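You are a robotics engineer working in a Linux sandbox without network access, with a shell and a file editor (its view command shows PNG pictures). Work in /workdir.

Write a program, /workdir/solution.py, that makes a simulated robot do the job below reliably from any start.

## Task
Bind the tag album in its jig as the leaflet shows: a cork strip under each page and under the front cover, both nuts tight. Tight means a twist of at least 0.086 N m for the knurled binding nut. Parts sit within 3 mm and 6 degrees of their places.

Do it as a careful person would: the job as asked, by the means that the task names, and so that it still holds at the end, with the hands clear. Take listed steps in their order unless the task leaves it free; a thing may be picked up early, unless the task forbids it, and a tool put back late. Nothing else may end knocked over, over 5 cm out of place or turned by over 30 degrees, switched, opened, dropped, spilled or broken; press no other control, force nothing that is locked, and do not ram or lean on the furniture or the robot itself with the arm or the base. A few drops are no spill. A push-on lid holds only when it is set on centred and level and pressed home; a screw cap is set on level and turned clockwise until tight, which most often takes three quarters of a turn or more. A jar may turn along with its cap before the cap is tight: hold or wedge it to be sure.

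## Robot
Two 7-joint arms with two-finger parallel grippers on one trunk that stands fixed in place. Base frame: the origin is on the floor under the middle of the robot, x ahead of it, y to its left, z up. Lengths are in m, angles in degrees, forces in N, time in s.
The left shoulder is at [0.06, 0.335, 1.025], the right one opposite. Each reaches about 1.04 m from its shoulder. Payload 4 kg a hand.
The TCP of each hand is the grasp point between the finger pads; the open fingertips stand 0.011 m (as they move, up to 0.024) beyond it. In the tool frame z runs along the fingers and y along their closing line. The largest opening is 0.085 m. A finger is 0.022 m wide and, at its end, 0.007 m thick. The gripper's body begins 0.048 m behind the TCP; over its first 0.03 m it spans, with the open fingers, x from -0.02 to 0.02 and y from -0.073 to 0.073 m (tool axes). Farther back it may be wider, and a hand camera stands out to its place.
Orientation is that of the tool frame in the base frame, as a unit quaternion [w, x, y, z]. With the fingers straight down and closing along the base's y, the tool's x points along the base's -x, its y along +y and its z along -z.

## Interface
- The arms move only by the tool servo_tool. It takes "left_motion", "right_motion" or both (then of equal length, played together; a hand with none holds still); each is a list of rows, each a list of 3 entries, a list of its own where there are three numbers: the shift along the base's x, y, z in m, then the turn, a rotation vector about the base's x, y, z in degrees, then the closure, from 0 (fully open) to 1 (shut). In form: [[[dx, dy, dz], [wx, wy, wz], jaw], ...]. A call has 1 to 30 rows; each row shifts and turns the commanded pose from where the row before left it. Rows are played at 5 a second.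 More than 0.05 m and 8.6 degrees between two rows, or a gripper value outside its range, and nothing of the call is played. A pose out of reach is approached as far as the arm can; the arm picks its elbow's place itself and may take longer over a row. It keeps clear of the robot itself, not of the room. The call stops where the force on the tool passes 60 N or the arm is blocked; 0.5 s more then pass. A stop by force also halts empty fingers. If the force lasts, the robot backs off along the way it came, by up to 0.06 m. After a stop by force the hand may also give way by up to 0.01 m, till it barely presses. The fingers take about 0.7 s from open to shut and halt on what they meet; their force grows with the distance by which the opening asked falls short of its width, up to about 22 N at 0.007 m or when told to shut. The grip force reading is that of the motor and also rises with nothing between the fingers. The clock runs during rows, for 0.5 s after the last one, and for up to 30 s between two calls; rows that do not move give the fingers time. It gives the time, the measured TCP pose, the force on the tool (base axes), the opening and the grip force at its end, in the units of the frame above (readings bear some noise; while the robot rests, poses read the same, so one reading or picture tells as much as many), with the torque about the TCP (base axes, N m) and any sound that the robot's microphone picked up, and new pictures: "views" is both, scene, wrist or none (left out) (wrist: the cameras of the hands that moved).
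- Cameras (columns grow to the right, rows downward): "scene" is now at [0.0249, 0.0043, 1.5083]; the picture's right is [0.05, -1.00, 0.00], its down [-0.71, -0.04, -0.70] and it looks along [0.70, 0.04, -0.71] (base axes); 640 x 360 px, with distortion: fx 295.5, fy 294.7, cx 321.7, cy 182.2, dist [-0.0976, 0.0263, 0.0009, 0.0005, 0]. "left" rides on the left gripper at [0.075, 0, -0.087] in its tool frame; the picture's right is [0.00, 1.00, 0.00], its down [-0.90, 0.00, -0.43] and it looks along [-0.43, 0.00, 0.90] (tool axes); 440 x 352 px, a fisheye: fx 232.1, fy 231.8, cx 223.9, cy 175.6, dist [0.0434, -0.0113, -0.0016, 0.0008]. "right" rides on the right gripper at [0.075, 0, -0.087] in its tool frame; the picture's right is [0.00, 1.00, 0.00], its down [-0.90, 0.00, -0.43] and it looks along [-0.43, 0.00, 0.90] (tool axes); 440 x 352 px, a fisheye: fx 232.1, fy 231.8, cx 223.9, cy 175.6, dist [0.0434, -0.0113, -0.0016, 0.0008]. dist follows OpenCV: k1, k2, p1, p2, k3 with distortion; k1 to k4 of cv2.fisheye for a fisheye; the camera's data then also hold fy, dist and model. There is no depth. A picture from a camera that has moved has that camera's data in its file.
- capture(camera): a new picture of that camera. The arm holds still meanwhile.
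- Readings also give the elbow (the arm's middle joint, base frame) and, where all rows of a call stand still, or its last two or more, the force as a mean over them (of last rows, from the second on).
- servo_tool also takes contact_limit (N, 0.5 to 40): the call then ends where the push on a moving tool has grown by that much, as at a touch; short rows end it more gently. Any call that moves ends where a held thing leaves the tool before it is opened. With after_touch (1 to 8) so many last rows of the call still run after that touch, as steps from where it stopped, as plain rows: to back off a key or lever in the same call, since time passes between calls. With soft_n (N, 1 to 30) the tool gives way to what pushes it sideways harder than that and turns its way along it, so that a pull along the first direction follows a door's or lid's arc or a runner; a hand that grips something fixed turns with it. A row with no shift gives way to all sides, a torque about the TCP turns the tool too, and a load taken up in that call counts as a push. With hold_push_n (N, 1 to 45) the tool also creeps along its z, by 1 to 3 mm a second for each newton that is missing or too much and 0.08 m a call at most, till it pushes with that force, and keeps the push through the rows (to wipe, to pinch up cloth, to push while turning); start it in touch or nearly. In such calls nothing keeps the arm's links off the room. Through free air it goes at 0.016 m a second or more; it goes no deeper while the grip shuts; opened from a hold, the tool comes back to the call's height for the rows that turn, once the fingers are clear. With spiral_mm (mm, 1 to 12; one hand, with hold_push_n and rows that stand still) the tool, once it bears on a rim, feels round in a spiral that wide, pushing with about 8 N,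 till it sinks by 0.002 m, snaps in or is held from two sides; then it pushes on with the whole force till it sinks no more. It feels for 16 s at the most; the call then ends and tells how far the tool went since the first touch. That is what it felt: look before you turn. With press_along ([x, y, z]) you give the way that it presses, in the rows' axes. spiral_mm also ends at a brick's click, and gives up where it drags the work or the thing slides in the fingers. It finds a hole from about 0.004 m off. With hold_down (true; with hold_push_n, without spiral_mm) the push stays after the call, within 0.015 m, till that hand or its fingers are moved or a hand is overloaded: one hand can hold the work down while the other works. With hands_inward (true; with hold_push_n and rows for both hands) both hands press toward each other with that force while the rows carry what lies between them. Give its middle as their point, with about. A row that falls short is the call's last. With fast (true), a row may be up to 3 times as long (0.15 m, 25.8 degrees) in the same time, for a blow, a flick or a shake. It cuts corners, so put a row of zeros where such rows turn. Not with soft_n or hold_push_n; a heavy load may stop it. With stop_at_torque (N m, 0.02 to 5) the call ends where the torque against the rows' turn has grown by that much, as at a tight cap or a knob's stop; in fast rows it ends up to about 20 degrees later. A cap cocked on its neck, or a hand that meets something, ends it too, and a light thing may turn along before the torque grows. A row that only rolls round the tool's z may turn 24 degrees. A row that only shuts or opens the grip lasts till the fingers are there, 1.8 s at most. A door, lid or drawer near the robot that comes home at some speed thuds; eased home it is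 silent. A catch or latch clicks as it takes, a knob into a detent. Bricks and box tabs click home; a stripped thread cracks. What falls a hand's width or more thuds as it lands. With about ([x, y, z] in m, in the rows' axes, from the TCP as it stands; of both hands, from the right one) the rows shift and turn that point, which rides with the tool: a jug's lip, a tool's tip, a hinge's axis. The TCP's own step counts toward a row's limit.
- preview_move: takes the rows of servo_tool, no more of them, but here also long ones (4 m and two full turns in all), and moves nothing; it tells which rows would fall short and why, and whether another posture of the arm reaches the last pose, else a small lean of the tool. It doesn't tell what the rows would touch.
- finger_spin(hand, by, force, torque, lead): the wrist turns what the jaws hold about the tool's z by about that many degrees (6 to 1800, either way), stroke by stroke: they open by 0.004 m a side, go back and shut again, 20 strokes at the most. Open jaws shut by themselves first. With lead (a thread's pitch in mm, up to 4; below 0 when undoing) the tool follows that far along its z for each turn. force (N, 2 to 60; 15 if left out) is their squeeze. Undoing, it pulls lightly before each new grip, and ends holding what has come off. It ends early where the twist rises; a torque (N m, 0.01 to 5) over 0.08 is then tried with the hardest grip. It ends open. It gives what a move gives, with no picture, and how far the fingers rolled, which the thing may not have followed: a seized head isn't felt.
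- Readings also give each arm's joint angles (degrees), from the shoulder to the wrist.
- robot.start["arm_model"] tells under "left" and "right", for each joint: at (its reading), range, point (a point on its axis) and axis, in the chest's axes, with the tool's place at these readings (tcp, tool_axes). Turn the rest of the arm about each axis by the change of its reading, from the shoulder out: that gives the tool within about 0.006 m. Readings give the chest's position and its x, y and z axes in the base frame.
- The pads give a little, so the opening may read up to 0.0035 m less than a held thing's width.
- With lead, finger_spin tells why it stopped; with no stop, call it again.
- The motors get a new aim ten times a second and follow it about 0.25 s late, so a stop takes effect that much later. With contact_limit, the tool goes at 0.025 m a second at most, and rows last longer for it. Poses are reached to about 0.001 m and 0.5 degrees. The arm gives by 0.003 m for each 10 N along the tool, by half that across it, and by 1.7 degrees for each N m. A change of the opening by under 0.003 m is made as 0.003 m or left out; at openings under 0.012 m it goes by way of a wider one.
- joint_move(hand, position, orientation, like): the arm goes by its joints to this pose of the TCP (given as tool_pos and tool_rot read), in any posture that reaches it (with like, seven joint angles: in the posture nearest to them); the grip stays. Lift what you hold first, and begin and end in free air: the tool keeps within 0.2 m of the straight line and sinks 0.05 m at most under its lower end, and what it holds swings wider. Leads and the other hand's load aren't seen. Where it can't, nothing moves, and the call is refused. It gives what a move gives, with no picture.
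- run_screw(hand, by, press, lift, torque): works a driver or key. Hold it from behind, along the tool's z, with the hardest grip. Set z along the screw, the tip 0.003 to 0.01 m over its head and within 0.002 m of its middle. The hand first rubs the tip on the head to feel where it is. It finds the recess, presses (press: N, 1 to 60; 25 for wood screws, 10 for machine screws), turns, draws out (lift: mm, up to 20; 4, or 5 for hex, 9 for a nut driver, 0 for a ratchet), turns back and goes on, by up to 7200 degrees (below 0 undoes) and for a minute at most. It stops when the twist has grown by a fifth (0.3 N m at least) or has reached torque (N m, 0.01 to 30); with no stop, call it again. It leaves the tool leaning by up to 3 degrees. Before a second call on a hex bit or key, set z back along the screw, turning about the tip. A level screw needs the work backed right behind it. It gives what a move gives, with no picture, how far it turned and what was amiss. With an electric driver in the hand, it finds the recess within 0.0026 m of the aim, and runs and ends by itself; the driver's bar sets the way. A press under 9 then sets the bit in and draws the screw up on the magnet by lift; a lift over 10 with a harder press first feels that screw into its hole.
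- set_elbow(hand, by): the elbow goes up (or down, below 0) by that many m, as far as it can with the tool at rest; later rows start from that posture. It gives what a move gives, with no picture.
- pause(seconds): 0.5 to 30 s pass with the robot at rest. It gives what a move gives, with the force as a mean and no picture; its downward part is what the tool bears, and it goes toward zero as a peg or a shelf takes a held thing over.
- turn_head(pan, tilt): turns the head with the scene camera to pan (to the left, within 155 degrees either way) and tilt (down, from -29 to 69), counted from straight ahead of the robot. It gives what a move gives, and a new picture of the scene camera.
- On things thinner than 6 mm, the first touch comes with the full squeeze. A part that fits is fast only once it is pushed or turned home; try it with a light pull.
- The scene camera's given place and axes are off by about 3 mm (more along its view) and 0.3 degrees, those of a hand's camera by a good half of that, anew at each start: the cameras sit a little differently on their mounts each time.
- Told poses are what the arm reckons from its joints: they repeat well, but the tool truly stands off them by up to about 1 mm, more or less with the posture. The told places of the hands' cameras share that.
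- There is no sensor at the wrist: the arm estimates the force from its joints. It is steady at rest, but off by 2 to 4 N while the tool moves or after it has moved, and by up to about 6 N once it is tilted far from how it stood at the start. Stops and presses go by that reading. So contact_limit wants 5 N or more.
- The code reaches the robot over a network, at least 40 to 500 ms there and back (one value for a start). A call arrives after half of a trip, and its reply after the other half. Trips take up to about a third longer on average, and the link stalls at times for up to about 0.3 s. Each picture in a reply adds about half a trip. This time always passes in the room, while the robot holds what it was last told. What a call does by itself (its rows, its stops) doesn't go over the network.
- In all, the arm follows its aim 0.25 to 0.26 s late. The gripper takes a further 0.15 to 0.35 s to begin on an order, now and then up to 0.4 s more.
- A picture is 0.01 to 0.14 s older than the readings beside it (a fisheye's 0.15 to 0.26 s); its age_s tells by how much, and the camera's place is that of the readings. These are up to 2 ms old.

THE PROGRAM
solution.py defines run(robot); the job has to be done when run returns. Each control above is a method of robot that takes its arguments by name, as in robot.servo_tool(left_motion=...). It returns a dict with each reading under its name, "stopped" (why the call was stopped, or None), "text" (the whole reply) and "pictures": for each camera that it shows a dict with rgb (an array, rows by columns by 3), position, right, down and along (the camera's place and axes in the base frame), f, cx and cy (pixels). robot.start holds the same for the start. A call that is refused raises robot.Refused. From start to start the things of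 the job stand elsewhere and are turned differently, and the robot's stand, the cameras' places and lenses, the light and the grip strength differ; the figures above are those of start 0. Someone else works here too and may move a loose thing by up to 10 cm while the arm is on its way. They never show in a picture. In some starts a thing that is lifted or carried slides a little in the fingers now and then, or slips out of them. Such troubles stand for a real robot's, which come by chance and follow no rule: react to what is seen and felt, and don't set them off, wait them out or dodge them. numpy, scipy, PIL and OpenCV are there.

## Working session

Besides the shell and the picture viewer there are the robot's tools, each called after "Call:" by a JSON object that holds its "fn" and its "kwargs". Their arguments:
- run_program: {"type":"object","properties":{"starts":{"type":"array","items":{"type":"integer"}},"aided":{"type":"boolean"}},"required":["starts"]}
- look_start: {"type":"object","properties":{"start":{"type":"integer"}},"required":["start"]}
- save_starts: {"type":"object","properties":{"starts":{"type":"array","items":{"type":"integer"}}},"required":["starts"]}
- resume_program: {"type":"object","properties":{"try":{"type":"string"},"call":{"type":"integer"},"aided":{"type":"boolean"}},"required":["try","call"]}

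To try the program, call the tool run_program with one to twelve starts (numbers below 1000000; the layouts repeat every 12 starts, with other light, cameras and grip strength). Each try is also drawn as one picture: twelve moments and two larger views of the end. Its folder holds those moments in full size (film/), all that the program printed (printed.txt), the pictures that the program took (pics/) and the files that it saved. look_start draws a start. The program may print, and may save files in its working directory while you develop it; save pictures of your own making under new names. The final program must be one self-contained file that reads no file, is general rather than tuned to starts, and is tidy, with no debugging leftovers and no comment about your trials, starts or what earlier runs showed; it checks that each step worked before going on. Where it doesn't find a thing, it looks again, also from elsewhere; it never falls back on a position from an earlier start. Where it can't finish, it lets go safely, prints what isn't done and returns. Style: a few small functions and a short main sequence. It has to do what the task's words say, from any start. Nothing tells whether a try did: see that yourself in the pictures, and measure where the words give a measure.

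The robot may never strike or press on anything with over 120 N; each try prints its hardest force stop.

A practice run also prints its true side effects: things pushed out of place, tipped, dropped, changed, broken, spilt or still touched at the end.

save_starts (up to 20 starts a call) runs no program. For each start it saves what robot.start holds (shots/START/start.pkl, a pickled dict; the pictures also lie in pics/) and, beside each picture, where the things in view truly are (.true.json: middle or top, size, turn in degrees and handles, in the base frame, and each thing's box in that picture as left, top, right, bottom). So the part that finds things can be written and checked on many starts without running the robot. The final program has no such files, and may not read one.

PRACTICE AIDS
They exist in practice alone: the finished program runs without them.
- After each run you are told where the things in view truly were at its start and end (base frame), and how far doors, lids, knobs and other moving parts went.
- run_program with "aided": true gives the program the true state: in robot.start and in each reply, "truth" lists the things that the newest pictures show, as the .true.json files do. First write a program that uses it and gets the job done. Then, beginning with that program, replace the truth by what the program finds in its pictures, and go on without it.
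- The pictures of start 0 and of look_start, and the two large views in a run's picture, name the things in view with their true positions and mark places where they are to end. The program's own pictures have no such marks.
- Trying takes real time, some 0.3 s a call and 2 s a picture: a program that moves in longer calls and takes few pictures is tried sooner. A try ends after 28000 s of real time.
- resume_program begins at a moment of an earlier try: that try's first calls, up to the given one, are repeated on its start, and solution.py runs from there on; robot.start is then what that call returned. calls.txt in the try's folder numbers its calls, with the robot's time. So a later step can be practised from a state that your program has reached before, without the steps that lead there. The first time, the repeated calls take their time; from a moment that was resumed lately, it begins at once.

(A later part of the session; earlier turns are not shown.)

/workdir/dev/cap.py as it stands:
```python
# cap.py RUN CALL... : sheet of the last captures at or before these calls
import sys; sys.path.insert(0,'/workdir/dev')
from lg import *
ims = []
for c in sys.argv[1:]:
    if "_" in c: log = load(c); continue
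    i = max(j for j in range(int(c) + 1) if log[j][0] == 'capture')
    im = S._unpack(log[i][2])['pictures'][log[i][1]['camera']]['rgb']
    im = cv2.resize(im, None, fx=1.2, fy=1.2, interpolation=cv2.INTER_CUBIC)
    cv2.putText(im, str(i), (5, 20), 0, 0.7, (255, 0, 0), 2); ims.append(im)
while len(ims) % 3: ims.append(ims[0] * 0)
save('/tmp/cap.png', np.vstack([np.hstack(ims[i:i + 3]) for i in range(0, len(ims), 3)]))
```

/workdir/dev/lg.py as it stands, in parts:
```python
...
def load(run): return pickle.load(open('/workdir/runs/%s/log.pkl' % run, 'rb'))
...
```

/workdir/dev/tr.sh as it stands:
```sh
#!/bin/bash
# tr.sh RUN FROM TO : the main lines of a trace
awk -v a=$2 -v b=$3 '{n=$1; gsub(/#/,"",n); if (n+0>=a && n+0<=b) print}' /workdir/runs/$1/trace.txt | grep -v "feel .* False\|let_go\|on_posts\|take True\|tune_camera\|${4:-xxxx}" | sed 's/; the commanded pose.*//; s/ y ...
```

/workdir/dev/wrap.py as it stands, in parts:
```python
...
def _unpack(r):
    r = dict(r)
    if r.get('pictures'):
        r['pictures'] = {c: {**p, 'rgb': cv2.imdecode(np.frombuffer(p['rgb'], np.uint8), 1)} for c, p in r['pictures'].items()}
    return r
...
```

```bash
cd /workdir && dev/tr.sh 020_start1 1035 1222 | cut -c1-200; echo; dev/tr.sh 020_start3 1365 1560
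```

```text
#1040 SABOTAGE nut u0.39 at [634.3 65.4 67.7 y-20.35 t0.11]
#1042 1983s TROUBLE sabotage
#1055 2002s survey jig [644.1 -6.2 0.0 y-90.76 t0.00] nut[606 -117 0 y-48 t0] nut[703 87 0 y0 t0]
#1062 2018s nut_on_post False gap 0.0120
#1066 2024s look_again False upturned nut [703.1 87.5 0.0 y-0.00 t0.00] true 703 87 0 y35 t180 q0.97
#1066 2024s inspect False left [165   0   0] blocked 0
#1066 2024s take False left [165   0   0] gap 0.0705
#1071 2035s look_again True upturned nut [704.6 87.6 0.0 y-0.00 t0.00] true 703 87 0 y35 t180 q0.97
#1071 2035s inspect True right [210   9   0] blocked 0
#1080 SABOTAGE upturned nut u0.49 at [670.1 -35.3 75.1 y4.61 t34.59]
#1082 2057s TROUBLE sabotage
#1095 2078s survey jig [643.9 -6.9 0.0 y-90.55 t0.00] nut[733 -40 0 y0 t0] nut[608 -119 0 y0 t0]
#1101 2091s nut_on_post False gap 0.0120
#1105 2096s look_again True nut [606.5 -119.9 0.0 y-0.00 t0.00] true 606 -120 0 y-171 t0 q0.97
#1105 2096s inspect True left [135   0   0] blocked 0
#1116 2115s nut_offset -0.90
#1118 2120s feel left True off [-0.05 -0.20 -4.10 | 0.08 0.08 0.06] F [0.2, 1.6, -1.1]
#1118 2120s work_down z 49.10 floor 45.0 goal 50.5
#1118 2120s start_nut q0.93 tool [664.4 23.9 75.6 y89.35 t0.11] post [664.2 23.0 0.0 y-90.59 t0.00]
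   #1119 finger_spin: fingers rolled: 800.0
#1119 2179s spin 800 False tool [664.3 24.1 74.5 y9.64 t0.26]
   #1121 finger_spin: fingers rolled: 800.0
#1121 2250s spin 800 False tool [664.4 25.0 71.1 y109.38 t0.57]
   #1123 finger_spin: fingers rolled: 571.0 / stopped: the twist at the wrist rose to the torque asked for
#1123 2306s spin 800 True tool [663.9 24.8 70.4 y116.15 t0.34]
   #1124 finger_spin: fingers rolled: 2.0 / stopped: the twist at the wrist rose to the torque asked for
#1124 2318s spin 180 True tool [663.8 24.5 70.7 y111.60 t0.36]
#1129 2327s feel left True off [0.30 0.19 -11.50 | 0.35 -0.10 -0.00] F [-1.5, -0.8, -0.3]
#1131 2331s feel left True off [0.41 -0.62 -11.60 | -0.28 0.19 -0.00] F [-1.9, 1.1, -1.0]
#1132 2332s touch left 57.30 at [663.8 24.4 57.0 y111.60 t0.00]
#1132 2332s attempt STEP fasten [0] True
#1140 2347s nut_on_post False gap 0.0125
#1144 2353s look_again False upturned nut [734.2 -40.4 0.0 y-0.00 t0.00] true 733 -40 0 y20 t180 q0.91
#1144 2353s inspect False right [210   3   0] blocked 0
#1144 2353s take False right [210   3   0] gap 0.0705
#1148 2360s look_again True upturned nut [734.1 -40.4 0.0 y-0.00 t0.00] true 733 -40 0 y20 t180 q0.91
#1148 2360s inspect True right [315 -20   0] blocked 0
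#1156 SABOTAGE upturned nut u0.60 at [668.8 -126.0 35.7 y-45.28 t51.21]
#1158 2380s TROUBLE sabotage
#1175 2406s survey jig [645.6 -6.1 0.0 y-90.38 t0.00] nut[653 -99 0 y0 t0]
#1181 2419s nut_on_post False gap 0.0125
#1185 2424s look_again True nut [653.7 -100.5 0.0 y-0.00 t0.00] true 652 -101 0 y95 t0 q0.93
#1185 2424s inspect False right [270   0   0] blocked 1
#1185 2424s take False right [270   0   0] gap 0.0700
#1189 2429s look_again True nut [653.4 -100.9 0.0 y-0.00 t0.00] true 652 -101 0 y95 t0 q0.93
#1189 2429s inspect True right [270   0   0] blocked 1
#1198 SABOTAGE nut u0.66 at [662.4 -46.4 85.1 y-0.35 t66.64]
#1200 2450s TROUBLE sabotage
#1213 2472s survey jig [645.9 -6.1 0.0 y-90.36 t0.00] 
#1219 2486s nut_on_post False gap 0.0115
#1219 2486s TROUBLE no nut could be taken

#1367 SABOTAGE nut u0.34 at [665.1 195.3 25.8 y1.18 t0.26]
#1369 2355s TROUBLE sabotage
#1385 2374s survey jig [660.4 -7.4 0.0 y-89.95 t0.00] nut[674 196 0 y0 t0] nut[655 113 0 y119 t0]
#1392 2388s nut_on_post False gap 0.0116
#1396 2394s look_again False lying nut [655.4 113.2 0.0 y114.00 t0.00] true 655 114 -3 y32 t90 q0.99
#1396 2394s inspect False left [45  0  0] blocked 0
#1396 2394s take False left [45  0  0] gap 0.0704
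#1401 2402s look_again True lying nut [655.9 111.4 0.0 y120.00 t0.00] true 655 114 -3 y32 t90 q0.99
#1401 2402s inspect True right [90  6  0] blocked 0
#1414 2425s set_down [674.1 -129.2 28.5 y-30.00 t6.00]
#1414 2425s roll_nut lyi[672 -127 0 y-119 t0]
#1419 2435s look_again False upturned nut [672.8 196.4 0.0 y-0.00 t0.00] true 673 196 0 y-106 t180 q0.99
#1419 2435s inspect False left [165   0   0] blocked 3
#1419 2435s take False left [165   0   0] gap 0.0704
#1423 2440s look_again True upturned nut [672.7 196.6 0.0 y-0.00 t0.00] true 673 196 0 y-106 t180 q0.99
#1423 2440s inspect True left [1.65e+02 0.00e+00 6.00e-03] blocked 0
#1432 SABOTAGE upturned nut u0.49 at [684.7 148.9 45.6 y-8.56 t65.73]
   #1434 pause: heard: thud
#1434 2459s TROUBLE sabotage
#1450 2481s survey jig [660.4 -7.4 0.0 y-89.91 t0.00] nut[672 -126 0 y-120 t0]
#1457 2495s nut_on_post False gap 0.0124
#1461 2501s look_again False lying nut [673.0 -125.9 0.0 y-120.00 t0.00] true 672 -127 -3 y150 t90 q0.98
#1461 2501s inspect False left [270   9   0] blocked 0
#1461 2501s take False left [270   9   0] gap 0.0704
#1466 2509s look_again True lying nut [673.4 -127.3 0.0 y-120.00 t0.00] true 672 -127 -3 y150 t90 q0.98
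#1466 2509s inspect True right [0 0 0] blocked 0
#1479 2529s set_down [670.0 -122.0 27.3 y-120.00 t0.00]
#1479 2529s roll_nut lyi[670 -121 0 y-119 t0]
#1483 2535s look_again True lying nut [671.2 -122.6 0.0 y-120.00 t0.00] true 670 -123 -3 y150 t90 q0.98
#1483 2535s inspect True right [0 0 0] blocked 0
#1496 2555s set_down [670.0 -122.0 27.9 y-120.00 t0.00]
#1496 2555s roll_nut lyi[670 -121 0 y-119 t0]
#1500 2561s look_again True lying nut [672.7 -123.3 0.0 y-120.00 t0.00] true 671 -123 -3 y150 t90 q0.98
#1500 2561s inspect True right [0 0 0] blocked 0
#1513 2581s set_down [670.0 -122.0 27.6 y-120.00 t0.00]
#1513 2581s roll_nut lyi[670 -121 0 y-119 t0]
#1517 2587s look_again True lying nut [673.1 -124.1 0.0 y-120.00 t0.00] true 671 -124 -4 y150 t90 q0.98
#1517 2587s inspect True right [0 0 0] blocked 0
#1530 2606s set_down [670.0 -122.0 27.9 y-120.00 t0.00]
#1530 2606s roll_nut lyi[670 -121 0 y-119 t0]
#1534 2612s look_again True lying nut [670.4 -121.9 0.0 y-120.00 t0.00] true 669 -122 -4 y150 t90 q0.98
#1534 2612s inspect True right [0 0 0] blocked 0
#1547 2632s set_down [670.0 -122.0 28.2 y-120.00 t0.00]
#1547 2632s roll_nut lyi[670 -121 0 y-119 t0]
#1551 2637s look_again False lying nut [682.8 -129.4 0.0 y-120.00 t0.00] true 681 -129 -3 y150 t90 q0.98
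#1551 2637s inspect False right [0 0 0] blocked 0
#1551 2637s take False right [0 0 0] gap 0.0708
#1551 2637s roll_nut lyi[682 -129 0 y-120 t0]
#1555 2641s look_again True lying nut [682.9 -129.2 0.0 y-120.00 t0.00] true 681 -129 -3 y150 t90 q0.98
#1555 2641s inspect True right [0 0 0] blocked 0
```

```bash
cd /workdir && awk '{n=$1; gsub(/#/,"",n); if (n+0>=800 && n+0<=1135) print}' runs/020_start3/trace.txt | grep -v "let_go\|on_posts\|threaded\|slide_jig\|survey" | cut -c1-170
```

```text
#800 1402s feel right False off [-0.36 0.25 0.56 | 0.02 -0.23 0.27] F [0.7, -0.7, 1.0]
#803 1406s take True right [180.   0.   0.] gap 0.0152
#805 SABOTAGE cork strip u0.43 at [711.1 -130.6 68.5 y44.41 t0.16]
#807 1412s TROUBLE sabotage
#828 1449s look_again True cork strip [716.9 -129.8 19.2 y55.44 t2.25] true 715 -133 2 y55 t12 q0.76
#828 1449s inspect True right [180.   0.   0.] blocked 0
#830 1454s feel right False off [-0.48 0.29 0.24 | 0.12 0.17 -0.02] F [-0.4, -0.2, 0.8]
#831 1456s feel right False off [-0.42 0.57 0.76 | 0.12 0.17 -0.02] F [0.3, 0.2, 0.4]
#837 1465s feel right False off [-0.08 -0.09 0.14 | 0.08 -0.12 0.01] F [-0.4, -0.5, 1.3]
#837 1465s draw_clear tool [716.8 -129.8 37.6 y-124.56 t0.11] F [-0.4, -0.5, 1.3]
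#837 1465s TROUBLE the fingers did not get round the cork strip
#861 1505s look_again True cork strip [715.2 -132.9 13.1 y55.19 t1.38] true 715 -133 2 y55 t12 q0.90
#861 1505s inspect True right [180.   0.   0.] blocked 0
#863 1510s feel right False off [0.67 0.55 0.36 | 0.12 -0.07 0.01] F [0.6, -1.4, -0.5]
#864 1512s feel right False off [0.50 -0.04 0.38 | 0.22 -0.02 0.01] F [1.1, -2.0, -1.4]
#870 1522s feel right True off [-0.20 0.32 -5.69 | 0.09 0.03 0.01] F [-0.4, -1.3, 1.1]
#871 1524s draw_clear tool [727.7 -140.1 35.6 y-124.72 t0.11] F [-2.5, 2.8, 6.6]
#871 1524s TROUBLE the fingers did not get round the cork strip
#895 1564s look_again True cork strip [720.0 -133.7 14.9 y63.16 t3.74] true 719 -134 2 y63 t9 q0.78
#895 1564s inspect True right [180.   0.   0.] blocked 0
#897 1569s feel right False off [-0.21 0.02 -0.45 | -0.07 -0.22 0.04] F [-0.7, 0.4, 2.0]
#898 1571s feel right False off [-0.70 0.33 -0.25 | -0.03 -0.06 0.14] F [1.0, -0.6, 1.6]
#904 1581s feel right True off [-0.16 -0.61 -3.47 | 0.12 -0.18 0.12] F [1.0, -0.6, 4.6]
#905 1583s draw_clear tool [734.4 -140.7 31.9 y-116.97 t0.11] F [0.5, -0.2, -1.1]
#905 1583s TROUBLE the fingers did not get round the cork strip
#929 1622s look_again True cork strip [716.2 -131.1 12.7 y63.28 t1.75] true 716 -130 1 y63 t14 q0.86
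#929 1622s inspect True right [180.   0.   0.] blocked 0
#931 1627s feel right False off [-0.26 0.11 0.36 | -0.09 -0.02 -0.20] F [-2.0, 2.2, 1.7]
#932 1628s feel right False off [0.19 0.20 0.25 | 0.01 0.04 -0.20] F [-0.8, 0.5, 1.8]
#934 1632s draw_clear tool [717.2 -130.5 36.5 y-116.51 t1.72] F [-0.4, 0.6, 1.9]
#934 1632s TROUBLE the fingers did not get round the cork strip
#958 1671s look_again True cork strip [719.3 -132.3 9.5 y67.37 t3.37] true 719 -131 1 y67 t13 q0.96
#958 1671s inspect True right [180.   0.   0.] blocked 0
#960 1677s feel right False off [-0.52 -0.01 -0.24 | 0.17 -0.04 -0.05] F [-1.0, -1.1, -0.3]
#961 1678s feel right False off [-0.20 -0.27 -0.03 | 0.17 -0.04 -0.05] F [-0.5, -1.0, 0.0]
#967 1688s feel right True off [-0.37 0.08 -9.03 | -0.00 0.00 -0.18] F [-1.1, -0.5, 2.5]
#968 1690s draw_clear tool [732.9 -139.5 29.1 y-112.43 t0.26] F [-0.7, 0.4, -0.5]
#968 1690s TROUBLE the fingers did not get round the cork strip
#992 1732s look_again True cork strip [715.3 -129.2 11.0 y66.50 t2.42] true 715 -128 0 y66 t16 q0.93
#992 1732s inspect True right [180.   0.   0.] blocked 0
#994 1737s feel right False off [0.18 0.37 -0.49 | -0.16 0.04 0.03] F [1.0, 1.5, 1.2]
#995 1739s feel right False off [0.75 -0.20 -0.58 | -0.16 0.04 0.03] F [-1.4, 1.5, 2.1]
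#997 1742s draw_clear tool [716.7 -128.0 37.4 y-113.53 t2.18] F [-1.8, 0.7, 3.7]
#997 1742s TROUBLE the fingers did not get round the cork strip
#1021 1779s look_again True cork strip [716.5 -129.7 10.0 y69.91 t0.00] true 717 -128 0 y70 t16 q0.89
#1021 1779s inspect True right [180.   0.   0.] blocked 0
#1023 1784s feel right False off [0.32 0.11 0.06 | 0.00 0.00 0.11] F [0.8, -0.8, 1.1]
#1024 1786s feel right False off [0.52 0.36 0.06 | -0.07 0.09 0.11] F [-0.8, 0.4, 0.5]
   #1025 servo_tool: stopped in row 1 (right hand): the held thing left the tool; the commanded pose is now the measured one
#1030 1795s feel right True off [-0.29 0.59 -8.47 | -0.15 0.02 0.01] F [0.0, -0.4, 2.9]
#1031 1797s draw_clear tool [731.4 -134.1 34.4 y-110.11 t0.11] F [-2.9, -0.1, 5.9]
#1031 1797s TROUBLE the fingers did not get round the cork strip
#1055 1837s look_again True cork strip [728.5 -132.4 12.4 y79.84 t7.87] true 729 -132 1 y80 t6 q0.77
#1055 1837s inspect True right [180.   0.   0.] blocked 0
#1057 1846s feel right False off [-0.69 -2.34 0.65 | -0.44 -0.05 0.13] F [-0.3, 0.7, 0.4]
#1058 1849s feel right False off [-0.25 -0.30 -0.50 | 0.06 0.07 0.10] F [2.1, 0.5, -1.1]
#1064 1858s feel right True off [0.26 0.10 -3.51 | 0.07 -0.08 0.06] F [-0.7, 2.9, 1.9]
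#1065 1860s draw_clear tool [744.6 -132.7 29.1 y-100.23 t0.26] F [-0.3, 0.6, 0.8]
#1065 1860s TROUBLE the fingers did not get round the cork strip
#1089 1899s look_again True cork strip [723.0 -128.1 6.8 y86.17 t3.05] true 723 -126 3 y86 t34 q0.88
#1089 1899s inspect False right [180.   0.   0.] blocked 6
#1089 1899s take False right [180.   0.   0.] gap 0.0700
#1093 1904s look_again True cork strip [723.1 -127.8 6.6 y86.24 t0.64] true 723 -126 3 y86 t34 q0.89
#1093 1904s inspect True right [180.   3.   0.] blocked 0
#1095 1909s feel right False off [0.08 0.04 -0.42 | -0.38 0.00 -0.03] F [0.1, 1.1, 1.4]
#1096 1911s feel right False off [0.66 0.29 -2.00 | -0.38 0.17 -0.11] F [0.0, 1.0, 4.1]
#1102 1921s feel right True off [0.15 0.86 -12.98 | -0.21 0.08 -0.09] F [-1.7, 1.0, 0.4]
#1103 1923s draw_clear tool [711.5 -122.1 37.5 y-93.56 t0.81] F [3.5, -3.7, 5.7]
#1103 1923s TROUBLE the fingers did not get round the cork strip
#1127 1964s look_again True cork strip [718.6 -121.8 10.0 y88.91 t0.00] true 718 -121 10 y89 t0 q0.97
#1127 1964s inspect True right [180.   0.   0.] blocked 0
#1129 1969s feel right False off [-0.18 -0.02 0.26 | 0.16 0.16 0.04] F [0.2, 2.0, 0.8]
#1130 1970s feel right False off [-0.58 -0.31 0.16 | 0.16 0.16 0.04] F [0.6, 1.5, 1.0]
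#1133 1974s take True right [180.   0.   0.] gap 0.0148
#1135 SABOTAGE cork strip u0.65 at [729.2 -184.7 26.1 y37.34 t0.16]
```

```bash
cd /workdir && python3 dev/cap.py 020_start3 830 900 990 020_start5 930 1005 1120 020_start7 352 418 485
```

```text
(no output)
```

View /tmp/cap.png

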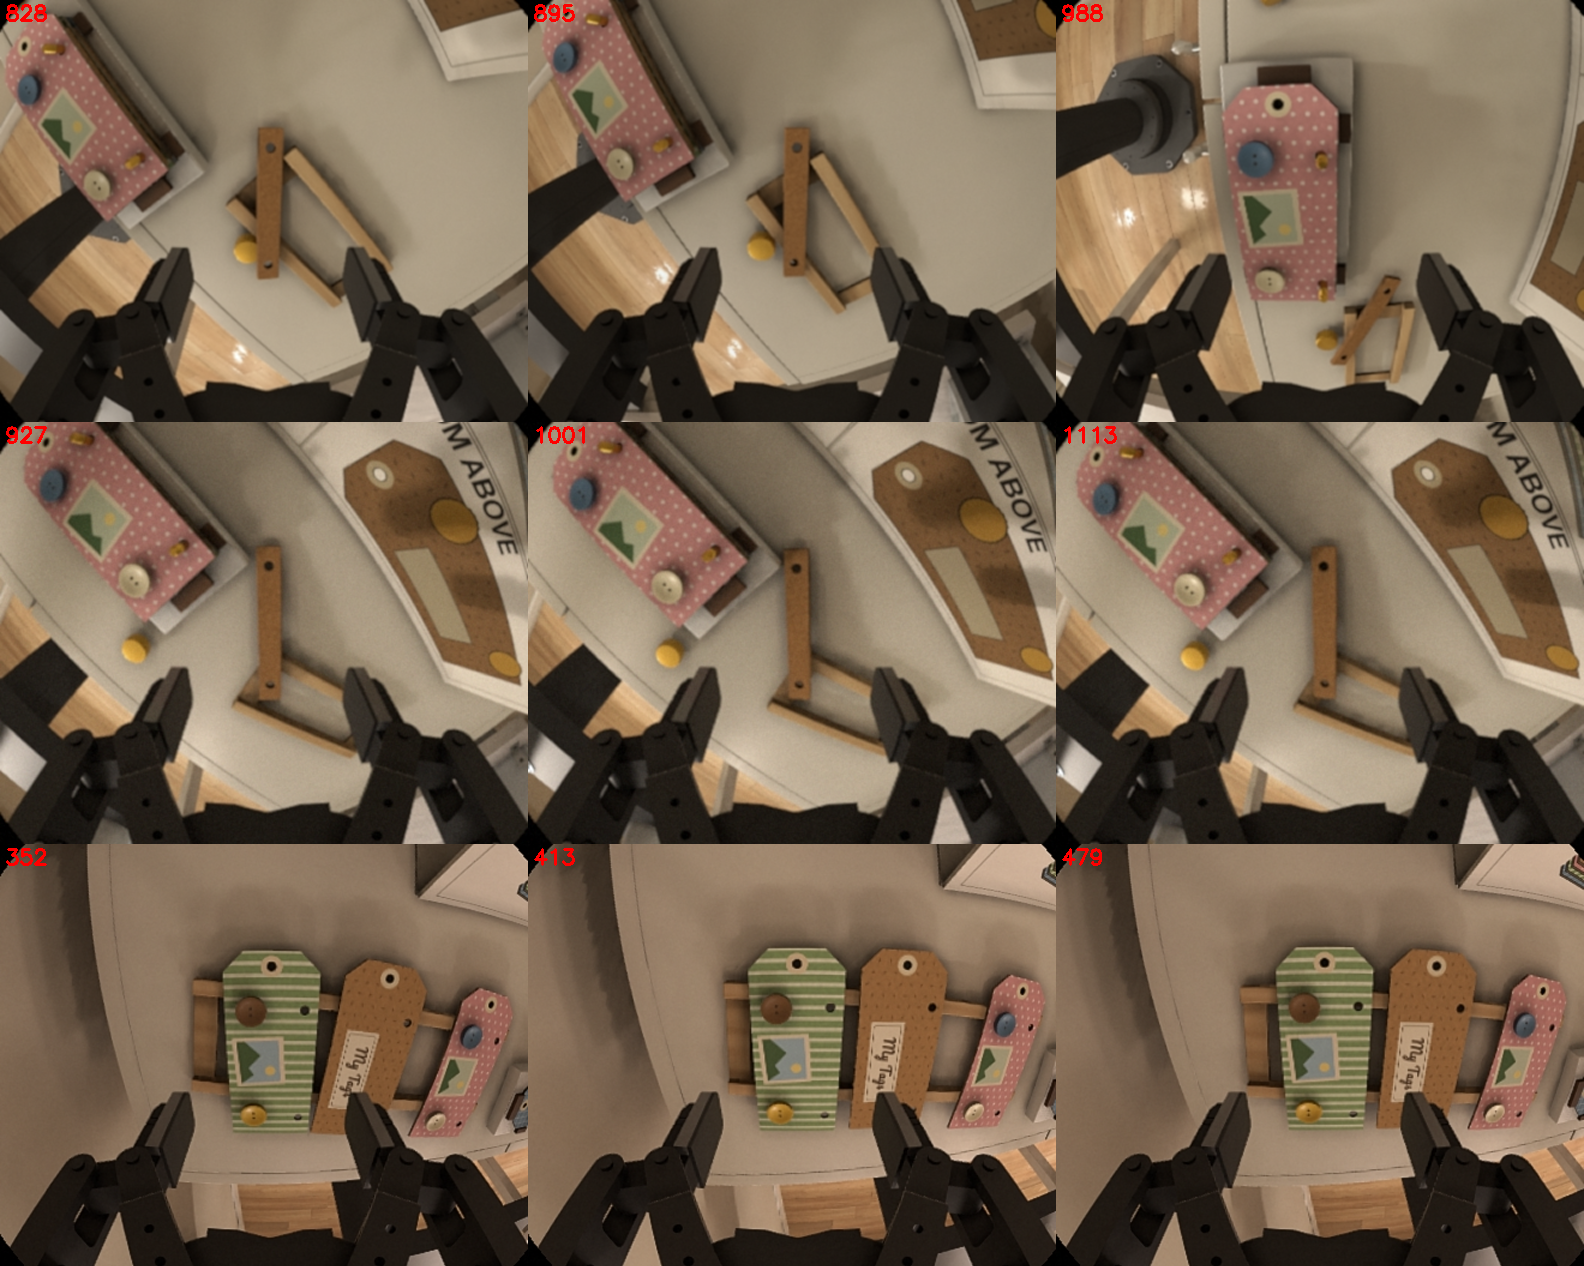

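```bash
cd /workdir && f(){ awk -v a=$2 -v b=$3 '{n=$1; gsub(/#/,"",n); if (n+0>=a && n+0<=b) print}' runs/$1/trace.txt | grep -v "let_go\|on_posts\|threaded\|slide_jig\|survey" | cut -c1-150; }; f 020_start5 895 1050; echo; f 020_start7 296 460
```

```text
#895 1448s feel right False off [-0.24 0.09 -0.04 | -0.11 -0.02 0.12] F [-0.1, 1.8, -0.2]
#898 1451s take True right [180.   0.   0.] gap 0.0152
#900 SABOTAGE cork strip u0.45 at [662.5 -138.4 67.5 y55.69 t0.11]
#902 1458s TROUBLE sabotage
#923 1491s look_again False cork strip [662.4 -136.7 15.5 y51.24 t21.07] true 662 -139 0 y52 t8 q0.79
#923 1491s inspect False right [180.   0.   0.] blocked 0
#923 1491s take False right [180.   0.   0.] gap 0.0704
#927 1495s look_again True cork strip [662.2 -136.5 14.8 y51.79 t17.82] true 662 -139 0 y52 t8 q0.73
#927 1495s inspect True right [1.8e+02 3.0e+00 1.0e-02] blocked 0
#929 1500s feel right False off [-0.24 0.19 0.60 | -0.14 0.08 -0.08] F [-0.6, 1.4, -2.8]
#930 1501s feel right False off [-0.09 -0.29 0.01 | -0.14 0.08 -0.08] F [-0.6, 3.6, -0.5]
#936 1509s feel right False off [0.48 -0.02 -2.71 | -0.05 -0.14 -0.13] F [-2.9, 0.8, 2.3]
#936 1509s draw_clear tool [662.5 -136.1 36.0 y-128.05 t0.16] F [-2.9, 0.8, 2.3]
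#936 1509s TROUBLE the fingers did not get round the cork strip
#960 1545s look_again False cork strip [660.9 -133.4 22.7 y50.42 t23.13] true 660 -137 0 y51 t12 q0.74
#960 1545s inspect False right [180.   0.   0.] blocked 0
#960 1545s take False right [180.   0.   0.] gap 0.0704
#964 1549s look_again True cork strip [661.4 -133.3 22.6 y50.34 t23.30] true 660 -137 0 y51 t12 q0.71
#964 1549s inspect True right [180.   6.   0.] blocked 0
#966 1557s feel right False off [-1.53 -1.05 1.34 | -0.14 0.12 -0.01] F [-0.9, 2.3, -0.4]
#967 1558s feel right False off [-0.76 0.20 -0.40 | -0.04 0.17 -0.03] F [-0.8, 1.5, -0.8]
#973 1566s feel right False off [0.06 0.23 -0.09 | 0.01 0.01 0.03] F [-1.9, 0.6, -2.9]
#973 1566s draw_clear tool [661.6 -133.5 41.2 y-129.69 t0.00] F [-1.9, 0.6, -2.9]
#973 1566s TROUBLE the fingers did not get round the cork strip
#997 1602s look_again False cork strip [660.6 -133.6 22.0 y49.84 t22.50] true 660 -137 0 y51 t12 q0.70
#997 1602s inspect False right [180.   0.   0.] blocked 0
#997 1602s take False right [180.   0.   0.] gap 0.0701
#1001 1606s look_again True cork strip [661.0 -134.0 22.5 y50.85 t22.54] true 660 -137 0 y51 t12 q0.73
#1001 1606s inspect True right [180.   6.   0.] blocked 0
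#1003 1610s feel right False off [-0.04 0.26 -0.29 | 0.02 0.17 0.20] F [-1.9, 1.2, -0.6]
#1004 1612s feel right False off [-0.00 0.86 -0.31 | -0.03 0.27 0.21] F [-0.3, 3.3, -1.9]
#1010 1620s feel right False off [-0.02 0.26 0.24 | 0.20 -0.15 -0.09] F [-0.4, 0.2, -1.4]
#1010 1620s draw_clear tool [661.2 -134.1 40.8 y-129.07 t0.26] F [-0.4, 0.2, -1.4]
#1010 1620s TROUBLE the fingers did not get round the cork strip
#1034 1656s look_again False cork strip [660.5 -135.0 13.9 y50.80 t20.21] true 660 -137 0 y51 t12 q0.74
#1034 1656s inspect False right [180.   0.   0.] blocked 0
#1034 1656s take False right [180.   0.   0.] gap 0.0701
#1038 1660s look_again True cork strip [660.5 -135.2 15.3 y50.94 t15.84] true 660 -137 0 y51 t12 q0.80
#1038 1660s inspect True right [180.   3.   0.] blocked 0
#1040 1664s feel right False off [0.27 -0.12 0.28 | 0.01 -0.20 -0.07] F [-1.3, 1.1, -0.4]
#1041 1666s feel right False off [-0.25 0.55 0.18 | 0.00 -0.21 -0.12] F [-2.1, 0.7, -1.4]
#1047 1675s feel right True off [0.60 -0.85 -2.20 | -0.01 -0.01 -0.08] F [-1.9, 1.8, -0.5]
#1048 1677s draw_clear tool [675.5 -130.4 34.5 y-128.97 t0.11] F [-4.0, 0.8, 5.6]
#1048 1677s TROUBLE the fingers did not get round the cork strip

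#296 502s take True left [0. 0. 0.] gap 0.0559
#298 SABOTAGE green page u0.08 at [704.2 276.6 26.9 y178.85 t0.11]
#300 508s TROUBLE sabotage
#324 548s look_again True green page [703.4 276.3 11.1 y178.57 t2.19] true 704 276 10 y179 t3 q0.99
#324 548s inspect True left [0. 0. 0.] blocked 0
#326 553s feel left False off [0.20 -0.05 -0.04 | 0.24 -0.09 -0.17] F [2.3, 0.1, 1.0]
#327 555s feel left False off [0.04 -0.43 -0.34 | 0.24 -0.09 -0.17] F [0.4, 0.6, 0.4]
   #330 servo_tool: stopped in row 1 (left hand): the held thing left the tool; the commanded pose is now the measured one
#330 558s TROUBLE the green page slipped out of the fingers
#352 597s look_again True green page [702.7 282.4 10.0 y178.31 t0.00] true 703 282 10 y178 t0 q1.00
#352 597s inspect True left [0. 0. 0.] blocked 0
#354 602s feel left False off [-0.36 0.29 -0.24 | -0.12 -0.34 0.14] F [1.0, -1.3, -0.6]
#355 604s feel left False off [-0.07 -0.02 -2.04 | -0.23 -0.34 0.26] F [1.0, 1.0, 2.7]
#357 607s draw_clear tool [703.7 282.0 32.8 y178.05 t0.41] F [0.3, 1.5, 5.0]
#357 607s TROUBLE the fingers did not get round the green page
#381 650s look_again True green page [702.6 278.7 10.0 y177.39 t0.00] true 703 279 10 y178 t0 q0.99
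#381 650s inspect True left [0. 0. 0.] blocked 0
#383 654s feel left False off [-0.62 0.51 0.56 | 0.11 -0.35 0.03] F [1.3, 0.1, -0.5]
#384 656s feel left False off [0.07 0.28 -2.14 | -0.12 -0.11 0.14] F [-0.4, 1.5, 1.8]
#390 665s feel left True off [-0.11 0.79 -9.17 | 0.10 -0.11 0.11] F [2.1, -0.5, 2.7]
#391 667s draw_clear tool [704.8 313.3 35.6 y177.14 t0.16] F [0.5, -3.0, 7.5]
#391 667s TROUBLE the fingers did not get round the green page
#413 707s look_again True green page [704.3 287.8 10.0 y175.05 t0.00] true 704 288 10 y175 t0 q0.99
#413 707s inspect True left [0. 0. 0.] blocked 0
#415 712s feel left False off [0.21 0.28 0.06 | -0.01 -0.23 -0.02] F [1.9, 1.6, -0.4]
#416 713s feel left False off [0.22 0.38 -1.44 | -0.23 -0.10 -0.02] F [1.3, 2.1, 2.8]
#422 723s feel left True off [0.02 0.13 -9.33 | 0.31 -0.03 -0.23] F [-0.1, 0.6, 0.3]
#423 725s draw_clear tool [702.2 252.9 35.5 y175.30 t0.49] F [2.7, 3.6, 7.0]
#423 725s TROUBLE the fingers did not get round the green page
#447 769s look_again True green page [704.7 270.5 10.0 y175.05 t0.00] true 705 270 10 y175 t0 q1.00
#447 769s inspect True left [0. 0. 0.] blocked 0
#449 773s feel left False off [-0.04 0.26 -0.14 | 0.22 -0.24 -0.25] F [0.6, 1.3, 0.1]
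#450 775s feel left False off [0.67 0.40 -2.54 | 0.10 -0.23 -0.13] F [2.2, 1.0, 1.7]
#456 785s feel left True off [0.45 -0.44 -9.05 | 0.10 -0.12 -0.01] F [1.1, -0.3, 1.5]
#457 786s draw_clear tool [709.0 304.3 35.5 y174.96 t0.16] F [0.6, -0.9, 5.3]
#457 786s TROUBLE the fingers did not get round the green page
```

```bash
cd /workdir && cat dev/lg.py | head -30; cat > dev/calls.py <<'E'
# calls.py RUN FROM TO : readings of the calls
import sys; sys.path.insert(0,'/workdir/dev')
from lg import *
log = load(sys.argv[1])
for i in range(int(sys.argv[2]), int(sys.argv[3]) + 1):
    n, a, r = log[i]
    if n == 'capture': print(i, n); continue
    r = S._unpack(r)
    h = 'left' if 'left_motion' in a or a.get('hand') == 'left' else 'right'
    rows = a.get(h + '_motion', [])
    print(i, n, h, len(rows), 'jaw %.2f' % rows[-1][2] if rows else '', {k: v for k, v in a.items() if 'motion' not in k}, r[h + '_tool_pos'], 'gap', r[h + '_finger_gap'], 'gf', r[h + '_grip_force'], r[h + '_ft_force'], (r['stopped'] or '')[:50])
E
python3 dev/calls.py 020_start7 326 330; python3 dev/calls.py 020_start7 354 357;  python3 dev/calls.py 020_start7 383 386; python3 dev/calls.py 020_start7 415 418; python3 dev/calls.py 020_start7 449 452;python3 dev/calls.py 020_start7 481 485;python3 dev/calls.py 020_start7 515 519
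```

```text
import sys, pickle
sys.path.insert(0, '/workdir')
import solution as S
from solution import *
def load(run): return pickle.load(open('/workdir/runs/%s/log.pkl' % run, 'rb'))
def first_neutral(log, name):
    for n, k, r in log:
        if n == 'capture' and k['camera'] == name:
            return commonest_tint(S._unpack(r)['pictures'][name]['rgb'])
def view_at(log, i, top, offset=(0, 0, 0)):
    name = log[i][1]['camera']
    pic = S._unpack(log[i][2])['pictures'][name]
    r = log[i - 1][2]
    f = pose(*r[name + '_tool_pos']); f[:3, :3] = Rotation.from_quat(np.roll(r[name + '_tool_rot'], -1)).as_matrix()
    tool = raised(f, -top)
    origin = pic['position'] - np.array([0, 0, top]) + tool[:3, :3] @ (np.array(offset) * MM)
    return View(pic, origin, tool, r[name + '_finger_gap'], first_neutral(log, name))
def overlay(view, items, zoom=3, crop=None):
    im = cv2.resize(view.picture['rgb'], None, fx=zoom, fy=zoom, interpolation=cv2.INTER_CUBIC)
    for shape, frame, col in items:
        if frame is None: continue
        p, n = silhouette(view, shape, frame); w = place(frame, p)
        for (u, v), s in zip(view.project(w), view.sees(w)):
            if s: cv2.circle(im, (int(round((u + .5) * zoom - .5)), int(round((v + .5) * zoom - .5))), 1, col, -1)
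    if crop: im = im[crop[1] * zoom:crop[3] * zoom, crop[0] * zoom:crop[2] * zoom]
    return im
def save(name, im): cv2.imwrite(name, im[..., ::-1])
F_ = S.F_
326 servo_tool left 9 jaw 0.25 {'contact_limit': 8} [0.7037, 0.2777, 0.8475] gap 0.0638 gf 0.0 [2.3, 0.1, 1.0] 
327 servo_tool left 5 jaw 0.25 {'contact_limit': 8} [0.7035, 0.2774, 0.8298] gap 0.0638 gf 0.1 [0.4, 0.6, 0.4] 
328 servo_tool left 1 jaw 0.38 {} [0.7039, 0.2766, 0.8316] gap 0.0559 gf 16.6 [0.7, 0.2, 3.8] 
329 servo_tool left 1 jaw 0.44 {} [0.704, 0.2765, 0.8318] gap 0.0559 gf 33.4 [0.5, 0.9, 3.8] 
330 servo_tool left 1 jaw 0.44 {} [0.7033, 0.2773, 0.8402] gap 0.0479 gf 0.4 [0.2, 1.2, 0.2] stopped in row 1 (left hand): the held thing left 
354 servo_tool left 9 jaw 0.25 {'contact_limit': 8} [0.7023, 0.2821, 0.8466] gap 0.0642 gf 0.0 [1.0, -1.3, -0.6] 
355 servo_tool left 5 jaw 0.25 {'contact_limit': 8} [0.7026, 0.2824, 0.8304] gap 0.0642 gf 0.1 [1.0, 1.0, 2.7] 
356 servo_tool left 1 jaw 0.38 {} [0.7033, 0.2805, 0.8326] gap 0.054 gf 1.1 [2.2, 1.3, 5.6] 
357 servo_tool left 1 jaw 0.44 {} [0.7037, 0.282, 0.8339] gap 0.0479 gf 0.4 [0.3, 1.5, 5.0] 
383 servo_tool left 9 jaw 0.25 {'contact_limit': 8} [0.702, 0.2782, 0.8458] gap 0.0642 gf 0.0 [1.3, 0.1, -0.5] 
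384 servo_tool left 5 jaw 0.25 {'contact_limit': 8} [0.7027, 0.2784, 0.8305] gap 0.0642 gf 0.4 [-0.4, 1.5, 1.8] 
385 servo_tool left 1 jaw 0.38 {} [0.7036, 0.2774, 0.8328] gap 0.0536 gf 0.5 [1.0, -1.0, 7.0] 
386 servo_tool left 1 jaw 0.44 {} [0.704, 0.2782, 0.834] gap 0.0486 gf 0.1 [1.2, -0.1, 5.9] 
415 servo_tool left 9 jaw 0.25 {'contact_limit': 8} [0.7045, 0.2875, 0.8463] gap 0.0638 gf 0.1 [1.9, 1.6, -0.4] 
416 servo_tool left 5 jaw 0.25 {'contact_limit': 8} [0.7045, 0.2874, 0.8298] gap 0.0638 gf 0.3 [1.3, 2.1, 2.8] 
417 servo_tool left 1 jaw 0.38 {} [0.7054, 0.286, 0.8325] gap 0.0536 gf 1.6 [-0.3, -1.2, 5.8] 
418 servo_tool left 1 jaw 0.44 {} [0.7061, 0.2878, 0.8338] gap 0.0486 gf 0.7 [1.4, 1.6, 5.7] 
449 servo_tool left 9 jaw 0.25 {'contact_limit': 8} [0.7046, 0.2702, 0.8465] gap 0.0638 gf 0.1 [0.6, 1.3, 0.1] 
450 servo_tool left 5 jaw 0.25 {'contact_limit': 8} [0.7053, 0.27, 0.8309] gap 0.0638 gf 0.7 [2.2, 1.0, 1.7] 
451 servo_tool left 1 jaw 0.38 {} [0.7059, 0.2696, 0.833] gap 0.0532 gf 0.4 [3.5, 0.2, 3.8] 
452 servo_tool left 1 jaw 0.44 {} [0.7061, 0.2706, 0.8338] gap 0.0486 gf 2.0 [2.3, 0.9, 5.5] 
481 servo_tool left 9 jaw 0.25 {'contact_limit': 8} [0.7067, 0.2796, 0.8468] gap 0.0642 gf 0.0 [2.7, 0.5, -0.5] 
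482 servo_tool left 5 jaw 0.25 {'contact_limit': 8} [0.7066, 0.2797, 0.8301] gap 0.0642 gf 0.2 [0.7, -0.6, 2.8] 
483 servo_tool left 1 jaw 0.38 {} [0.7068, 0.2785, 0.8324] gap 0.0536 gf 1.2 [2.0, -0.8, 3.6] 
484 servo_tool left 1 jaw 0.44 {} [0.7077, 0.2793, 0.8336] gap 0.0486 gf 0.6 [1.5, 0.9, 4.5] 
485 servo_tool left 1 jaw 0.29 {} [0.7076, 0.2793, 0.8338] gap 0.0604 gf 0.0 [1.6, 0.2, -2.2] 
515 servo_tool left 9 jaw 0.25 {'contact_limit': 8} [0.7067, 0.2623, 0.8466] gap 0.0638 gf 0.0 [0.9, 1.0, -0.1] 
516 servo_tool left 5 jaw 0.25 {'contact_limit': 8} [0.7065, 0.2627, 0.8305] gap 0.0642 gf 1.2 [-1.0, -0.3, 3.9] 
517 servo_tool left 1 jaw 0.38 {} [0.7069, 0.2627, 0.8329] gap 0.0536 gf 0.9 [0.3, -0.3, 6.1] 
518 servo_tool left 1 jaw 0.44 {} [0.7073, 0.2636, 0.8346] gap 0.0452 gf 1.4 [0.0, 2.4, 7.1] 
519 servo_tool left 1 jaw 0.33 {} [0.7072, 0.2636, 0.8347] gap 0.0578 gf 0.0 [0.5, 1.1, -0.6] 
```

```bash
cd /workdir && f(){ awk -v a=$2 -v b=$3 '{n=$1; gsub(/#/,"",n); if (n+0>=a && n+0<=b) print}' runs/$1/trace.txt | grep -v "let_go\|on_posts\|threaded\|slide_jig\|survey\|inspect\|feel.*False\|follow" | cut -c1-150; }; f 020_start5 326 545; echo; f 020_start5 100 130;  f 020_start5 825 840; echo; f 020_start1 60 150; f 020_start1 339 410; f 020_start1 905 970; f 020_start3 321 380
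```

```text
#326 539s take True left [0. 0. 0.] gap 0.0561
#328 SABOTAGE green page u0.58 at [637.1 52.2 69.1 y-109.14 t1.70]
#330 546s TROUBLE sabotage
#352 586s look_again True green page [637.2 52.4 22.5 y-109.58 t5.21] true 637 53 17 y-110 t5 q1.00
#352 586s take False left [180.   0.   0.] gap 0.0701
#356 590s look_again True green page [637.4 52.4 22.8 y-109.56 t5.27] true 637 53 17 y-110 t5 q0.98
#362 600s take True left [180.  -3.   0.] gap 0.0561
   #364 servo_tool: stopped in row 5 (left hand): the held thing left the tool; the commanded pose is now the measured one
#364 602s TROUBLE the green page slipped out of the fingers
#385 642s look_again True green page [642.3 79.2 20.0 y-98.51 t6.36] true 643 80 13 y-99 t6 q0.96
#391 652s take True left [1.8e+02 0.0e+00 1.0e-02] gap 0.0561
#398 662s set_down [606.3 321.0 27.1 y178.37 t0.00]
#412 685s look_again True green page [616.8 319.2 10.0 y-1.43 t0.00] true 617 319 10 y-1 t0 q0.99
#418 694s take True left [180.   0.   0.] gap 0.0561
   #420 servo_tool: stopped in row 27 (left hand): the held thing left the tool; the commanded pose is now the measured one
#420 701s TROUBLE the green page slipped out of the fingers
#442 745s look_again True green page [626.8 36.4 23.9 y-86.82 t7.82] true 627 37 15 y-87 t8 q0.99
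#448 754s take True left [180.   0.   0.] gap 0.0561
#455 766s set_down [616.3 320.7 26.8 y178.37 t0.00]
#469 788s look_again True green page [616.5 320.5 10.0 y-2.01 t0.00] true 616 321 10 y-2 t0 q0.99
#475 798s take True left [180.   0.   0.] gap 0.0561
   #477 servo_tool: stopped in row 7 (left hand): the held thing left the tool; the commanded pose is now the measured one
#477 801s TROUBLE the green page slipped out of the fingers
#501 842s look_again True green page [621.5 260.5 12.9 y-17.52 t0.36] true 621 261 13 y-17 t0 q0.99
#507 852s take True left [180.   0.   0.] gap 0.0561
#512 861s see_held q0.94 [643.8 -16.0 67.8 y-90.25 t1.03] hand [-0.98 -0.19 19.78 | -1.18 0.12 0.09] true 644 -16 68 y-90 t1
#516 865s see_held q0.94 [643.8 -17.5 49.0 y-90.23 t0.16] hand [-0.97 -0.19 19.60 | -1.27 0.09 0.07] true 644 -18 49 y-90 t0
#516 865s work_down z 49.03 floor 48.5 goal 50.0
#517 867s feel left True off [0.23 -0.48 -3.80 | -0.22 0.00 -0.12] F [4.6, 3.1, 3.1]
#519 868s see_held q0.92 [643.9 -17.7 42.8 y-90.23 t0.09] hand [-1.00 0.04 19.63 | -1.14 0.10 0.07] true 644 -18 43 y-90 t0
   #520 servo_tool: stopped in row 15 (left hand): the held thing left the tool; the commanded pose is now the measured one
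#520 872s TROUBLE the green page slipped out of the fingers
#542 915s feel left True off [-0.21 -0.47 -3.00 | 0.16 -0.00 0.06] F [2.2, 3.2, 2.9]
#542 915s work_down z 25.00 floor 22.0 goal 25.3
#543 916s press_down 

#120 216s look_again True cork strip [644.3 -64.3 25.2 y69.49 t1.60] true 644 -66 20 y70 t161 q0.90
#126 225s take True right [1.8e+02 0.0e+00 2.0e-02] gap 0.0155
   #127 servo_tool: stopped in row 2 (right hand): the held thing left the tool; the commanded pose is now the measured one
#127 227s TROUBLE the cork strip slipped out of the fingers
#829 1344s look_again True cork strip [660.1 -262.9 10.0 y20.31 t0.00] true 660 -265 10 y20 t0 q1.00
#835 1354s take True right [180.   0.   0.] gap 0.0152
   #837 servo_tool: stopped in row 12 (right hand): the held thing left the tool; the commanded pose is now the measured one
#837 1358s TROUBLE the cork strip slipped out of the fingers

#60 136s take True right [210   0   0] gap 0.0200
#62 SABOTAGE nut u0.93 at [610.1 99.6 9.4 y-0.34 t0.23]
#64 143s TROUBLE sabotage
#84 184s look_again True nut [651.8 84.4 0.0 y-0.00 t0.00] true 650 84 0 y-114 t0 q1.00
#90 196s take True right [210   3   0] gap 0.0195
   #92 servo_tool: stopped in row 10 (right hand): the held thing left the tool; the commanded pose is now the measured one
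#92 200s TROUBLE the nut slipped out of the fingers
#111 237s look_again True nut [637.8 8.4 -0.0 y-0.00 t0.00] true 636 8 0 y-107 t0 q1.00
#117 249s take True right [210   0   0] gap 0.0195
#120 SABOTAGE nut u0.69 at [634.6 -67.9 27.6 y8.63 t47.11]
#122 259s TROUBLE sabotage
#142 299s look_again True nut [639.5 -66.6 0.0 y-0.00 t0.00] true 637 -67 0 y-169 t0 q1.00
#147 310s draw_clear tool [639.4 -66.4 26.4 y-150.09 t0.36] F [-0.3, -0.6, 1.2]
#147 310s TROUBLE the fingers did not get round the nut
#339 SABOTAGE green page u0.51 at [656.7 210.6 47.5 y-42.48 t19.56]
#341 687s TROUBLE sabotage
#365 739s look_again True green page [659.1 206.7 16.8 y-41.18 t8.62] true 659 206 7 y-40 t9 q0.98
#371 751s take True left [180.   0.   0.] gap 0.0560
   #374 servo_tool: stopped in row 1 (left hand): the held thing left the tool; the commanded pose is now the measured one
#374 758s TROUBLE the green page slipped out of the fingers
#394 802s look_again True green page [647.1 -7.0 38.5 y-90.07 t30.83] true 645 -7 25 y-90 t32 q0.95
#394 802s take False left [180. -18.   0.] gap 0.0700
#398 808s look_again True green page [647.1 -7.1 38.8 y-90.03 t30.82] true 645 -7 25 y-90 t32 q0.95
#404 820s take True left [180. -21.   0.] gap 0.0560
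#905 SABOTAGE front cover u0.07 at [654.3 237.7 25.8 y-162.75 t0.36]
#907 1739s TROUBLE sabotage
#929 1776s look_again True front cover [654.6 237.6 10.0 y-162.89 t0.00] true 655 238 10 y-163 t0 q0.99
#935 1788s take True left [0. 0. 0.] gap 0.0560
   #937 servo_tool: stopped in row 14 (left hand): the held thing left the tool; the commanded pose is now the measured one
#937 1793s TROUBLE the front cover slipped out of the fingers
#959 1831s look_again False front cover [657.0 95.0 21.8 y-126.47 t20.09] true 657 96 -2 y-130 t21 q0.99
#959 1831s take False left [ 0.    0.   -0.02] gap 0.0700
#963 1837s look_again True front cover [657.0 95.2 21.5 y-126.29 t20.28] true 657 96 -2 y-130 t21 q1.00
#969 1850s take True left [ 0.    0.   -0.02] gap 0.0560
#321 SABOTAGE cork strip u0.63 at [696.8 -60.8 67.7 y51.44 t0.11]
#323 578s TROUBLE sabotage
#344 616s look_again True cork strip [709.4 -65.3 12.5 y66.91 t8.45] true 709 -63 0 y67 t154 q0.94
   #346 servo_tool: right hand out of reach, approached as far as the arm can: row 7 (row 7: joint 4 at its end (1 is at the shoul
#351 629s TROUBLE the right hand did not arrive: it fell short
#374 668s look_again False cork strip [709.1 -65.1 16.0 y66.80 t13.66] true 709 -64 0 y67 t154 q0.78
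#374 668s take False right [ 1.8e+02  6.0e+00 -4.0e-02] gap 0.0704
#378 672s look_again True cork strip [709.6 -65.2 12.3 y67.21 t9.22] true 709 -64 0 y67 t154 q0.91
```

```bash
cd /workdir && python3 dev/cap.py 020_start1 1205 1207 1210 1213 1216 1238; cat dev/t13.py
```

```text
# the survey's perception on all logged surveys, against the truth
import sys, re, time; sys.path.insert(0, '/workdir/dev')
from lg import *
from multiprocessing import Pool
import io
class R: start = None
KEY = {'green page': 'green', 'pink page': 'pink', 'front cover': 'front', 'cork strip': 'cork', 'nut': 'nut'}
def surveys(run):
    cal = dict(left=(.8, (0, 0, 0)), right=(.8, (0, 0, 0))); pile = 1; home = None; fast = 0
    for l in open('runs/%s/trace.txt' % run):
        m = re.search(r'tune_camera (\w+) top (\S+) offset \[(.*?)\]', l)
        if m: cal[m.group(1)] = float(m.group(2)), [float(x) for x in m.group(3).split()]
        if 'STEP add_layer' in l and 'True' in l: pile += 1
        if 'STEP fasten' in l and 'True' in l: fast += 1
        m = re.match(r'#(\d+) \S+ survey jig \[(\S+) (\S+) \S+ y(\S+)', l)
        if m:
            jig = pose(float(m.group(2)) * MM, float(m.group(3)) * MM, 0, float(m.group(4)))
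            home = jig if home is None else home
            yield int(m.group(1)), jig, home, pile, min(fast, 2), dict(cal)
def setup(log, end, jig, home, pile, fast, cal):
    caps = [i for i in range(end + 1) if log[i][0] == 'capture'][-4:]
    R.start = S._unpack(log[0][2]); b = Bench(R); b.jig, b.home = jig, home; b.fastened = set(range(fast))
    for s in LAYERS[1:pile]: b.pile.append((s, b.pile_top))
    views = [view_at(log, i, *cal[log[i][1]['camera']]) for i in caps]
    truth = {}
    for i in caps:
        for t in log[i][2].get('truth') or []:
            if 'yaw' in t: truth[t['name'], tuple(t['centre'])] = t
    return b, views, list(truth.values())
def work(arg):
    run, only = (arg.split(':') + [None])[:2]
    log = load(run); out = []
    for end, *state in surveys(run):
        if only and end != int(only): continue
        b, views, truth = setup(log, end, *state)
        it = iter(views); b.use = lambda a: a; b.overview = lambda *a: next(it)
        S._rec = type('X', (), dict(log=[0], clock=0, truth=None)); S._out = io.StringIO()
        t0 = time.time(); b.survey(); row = '%s #%d %.0fs pile %d' % (run, end, time.time() - t0, len(b.pile))
        for p in b.loose:
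            ts = [t for t in truth if KEY[p.kind.name] in t['name']]
            t = min(ts, key=lambda t: np.linalg.norm(np.array(t['centre'][:2]) - p.frame[:2, 3]))
            e = np.linalg.norm(np.array(t['centre'][:2]) - p.frame[:2, 3]) / MM
            odd = e > 5 or min(t['tilt'], 180 - t['tilt']) > 2 or p.shape is not p.kind or b.on_jig(p.frame)
            if odd: row += ' %s e%d(true z%d y%d t%d)' % (S.P_(p), e, (t['centre'][2] - .8) / MM, t['yaw'], t['tilt'])
        for k in set(b.to_come):
            n = sum(p.kind is k for p in b.loose) - b.to_come.count(k)
            if n: row += ' %s%+d' % (k.name, n)
        out.append(row)
    return out
if __name__ == '__main__':
    with Pool(2) as p:
        for o in p.imap(work, sys.argv[1:]): print('\n'.join(o), flush=True)
```

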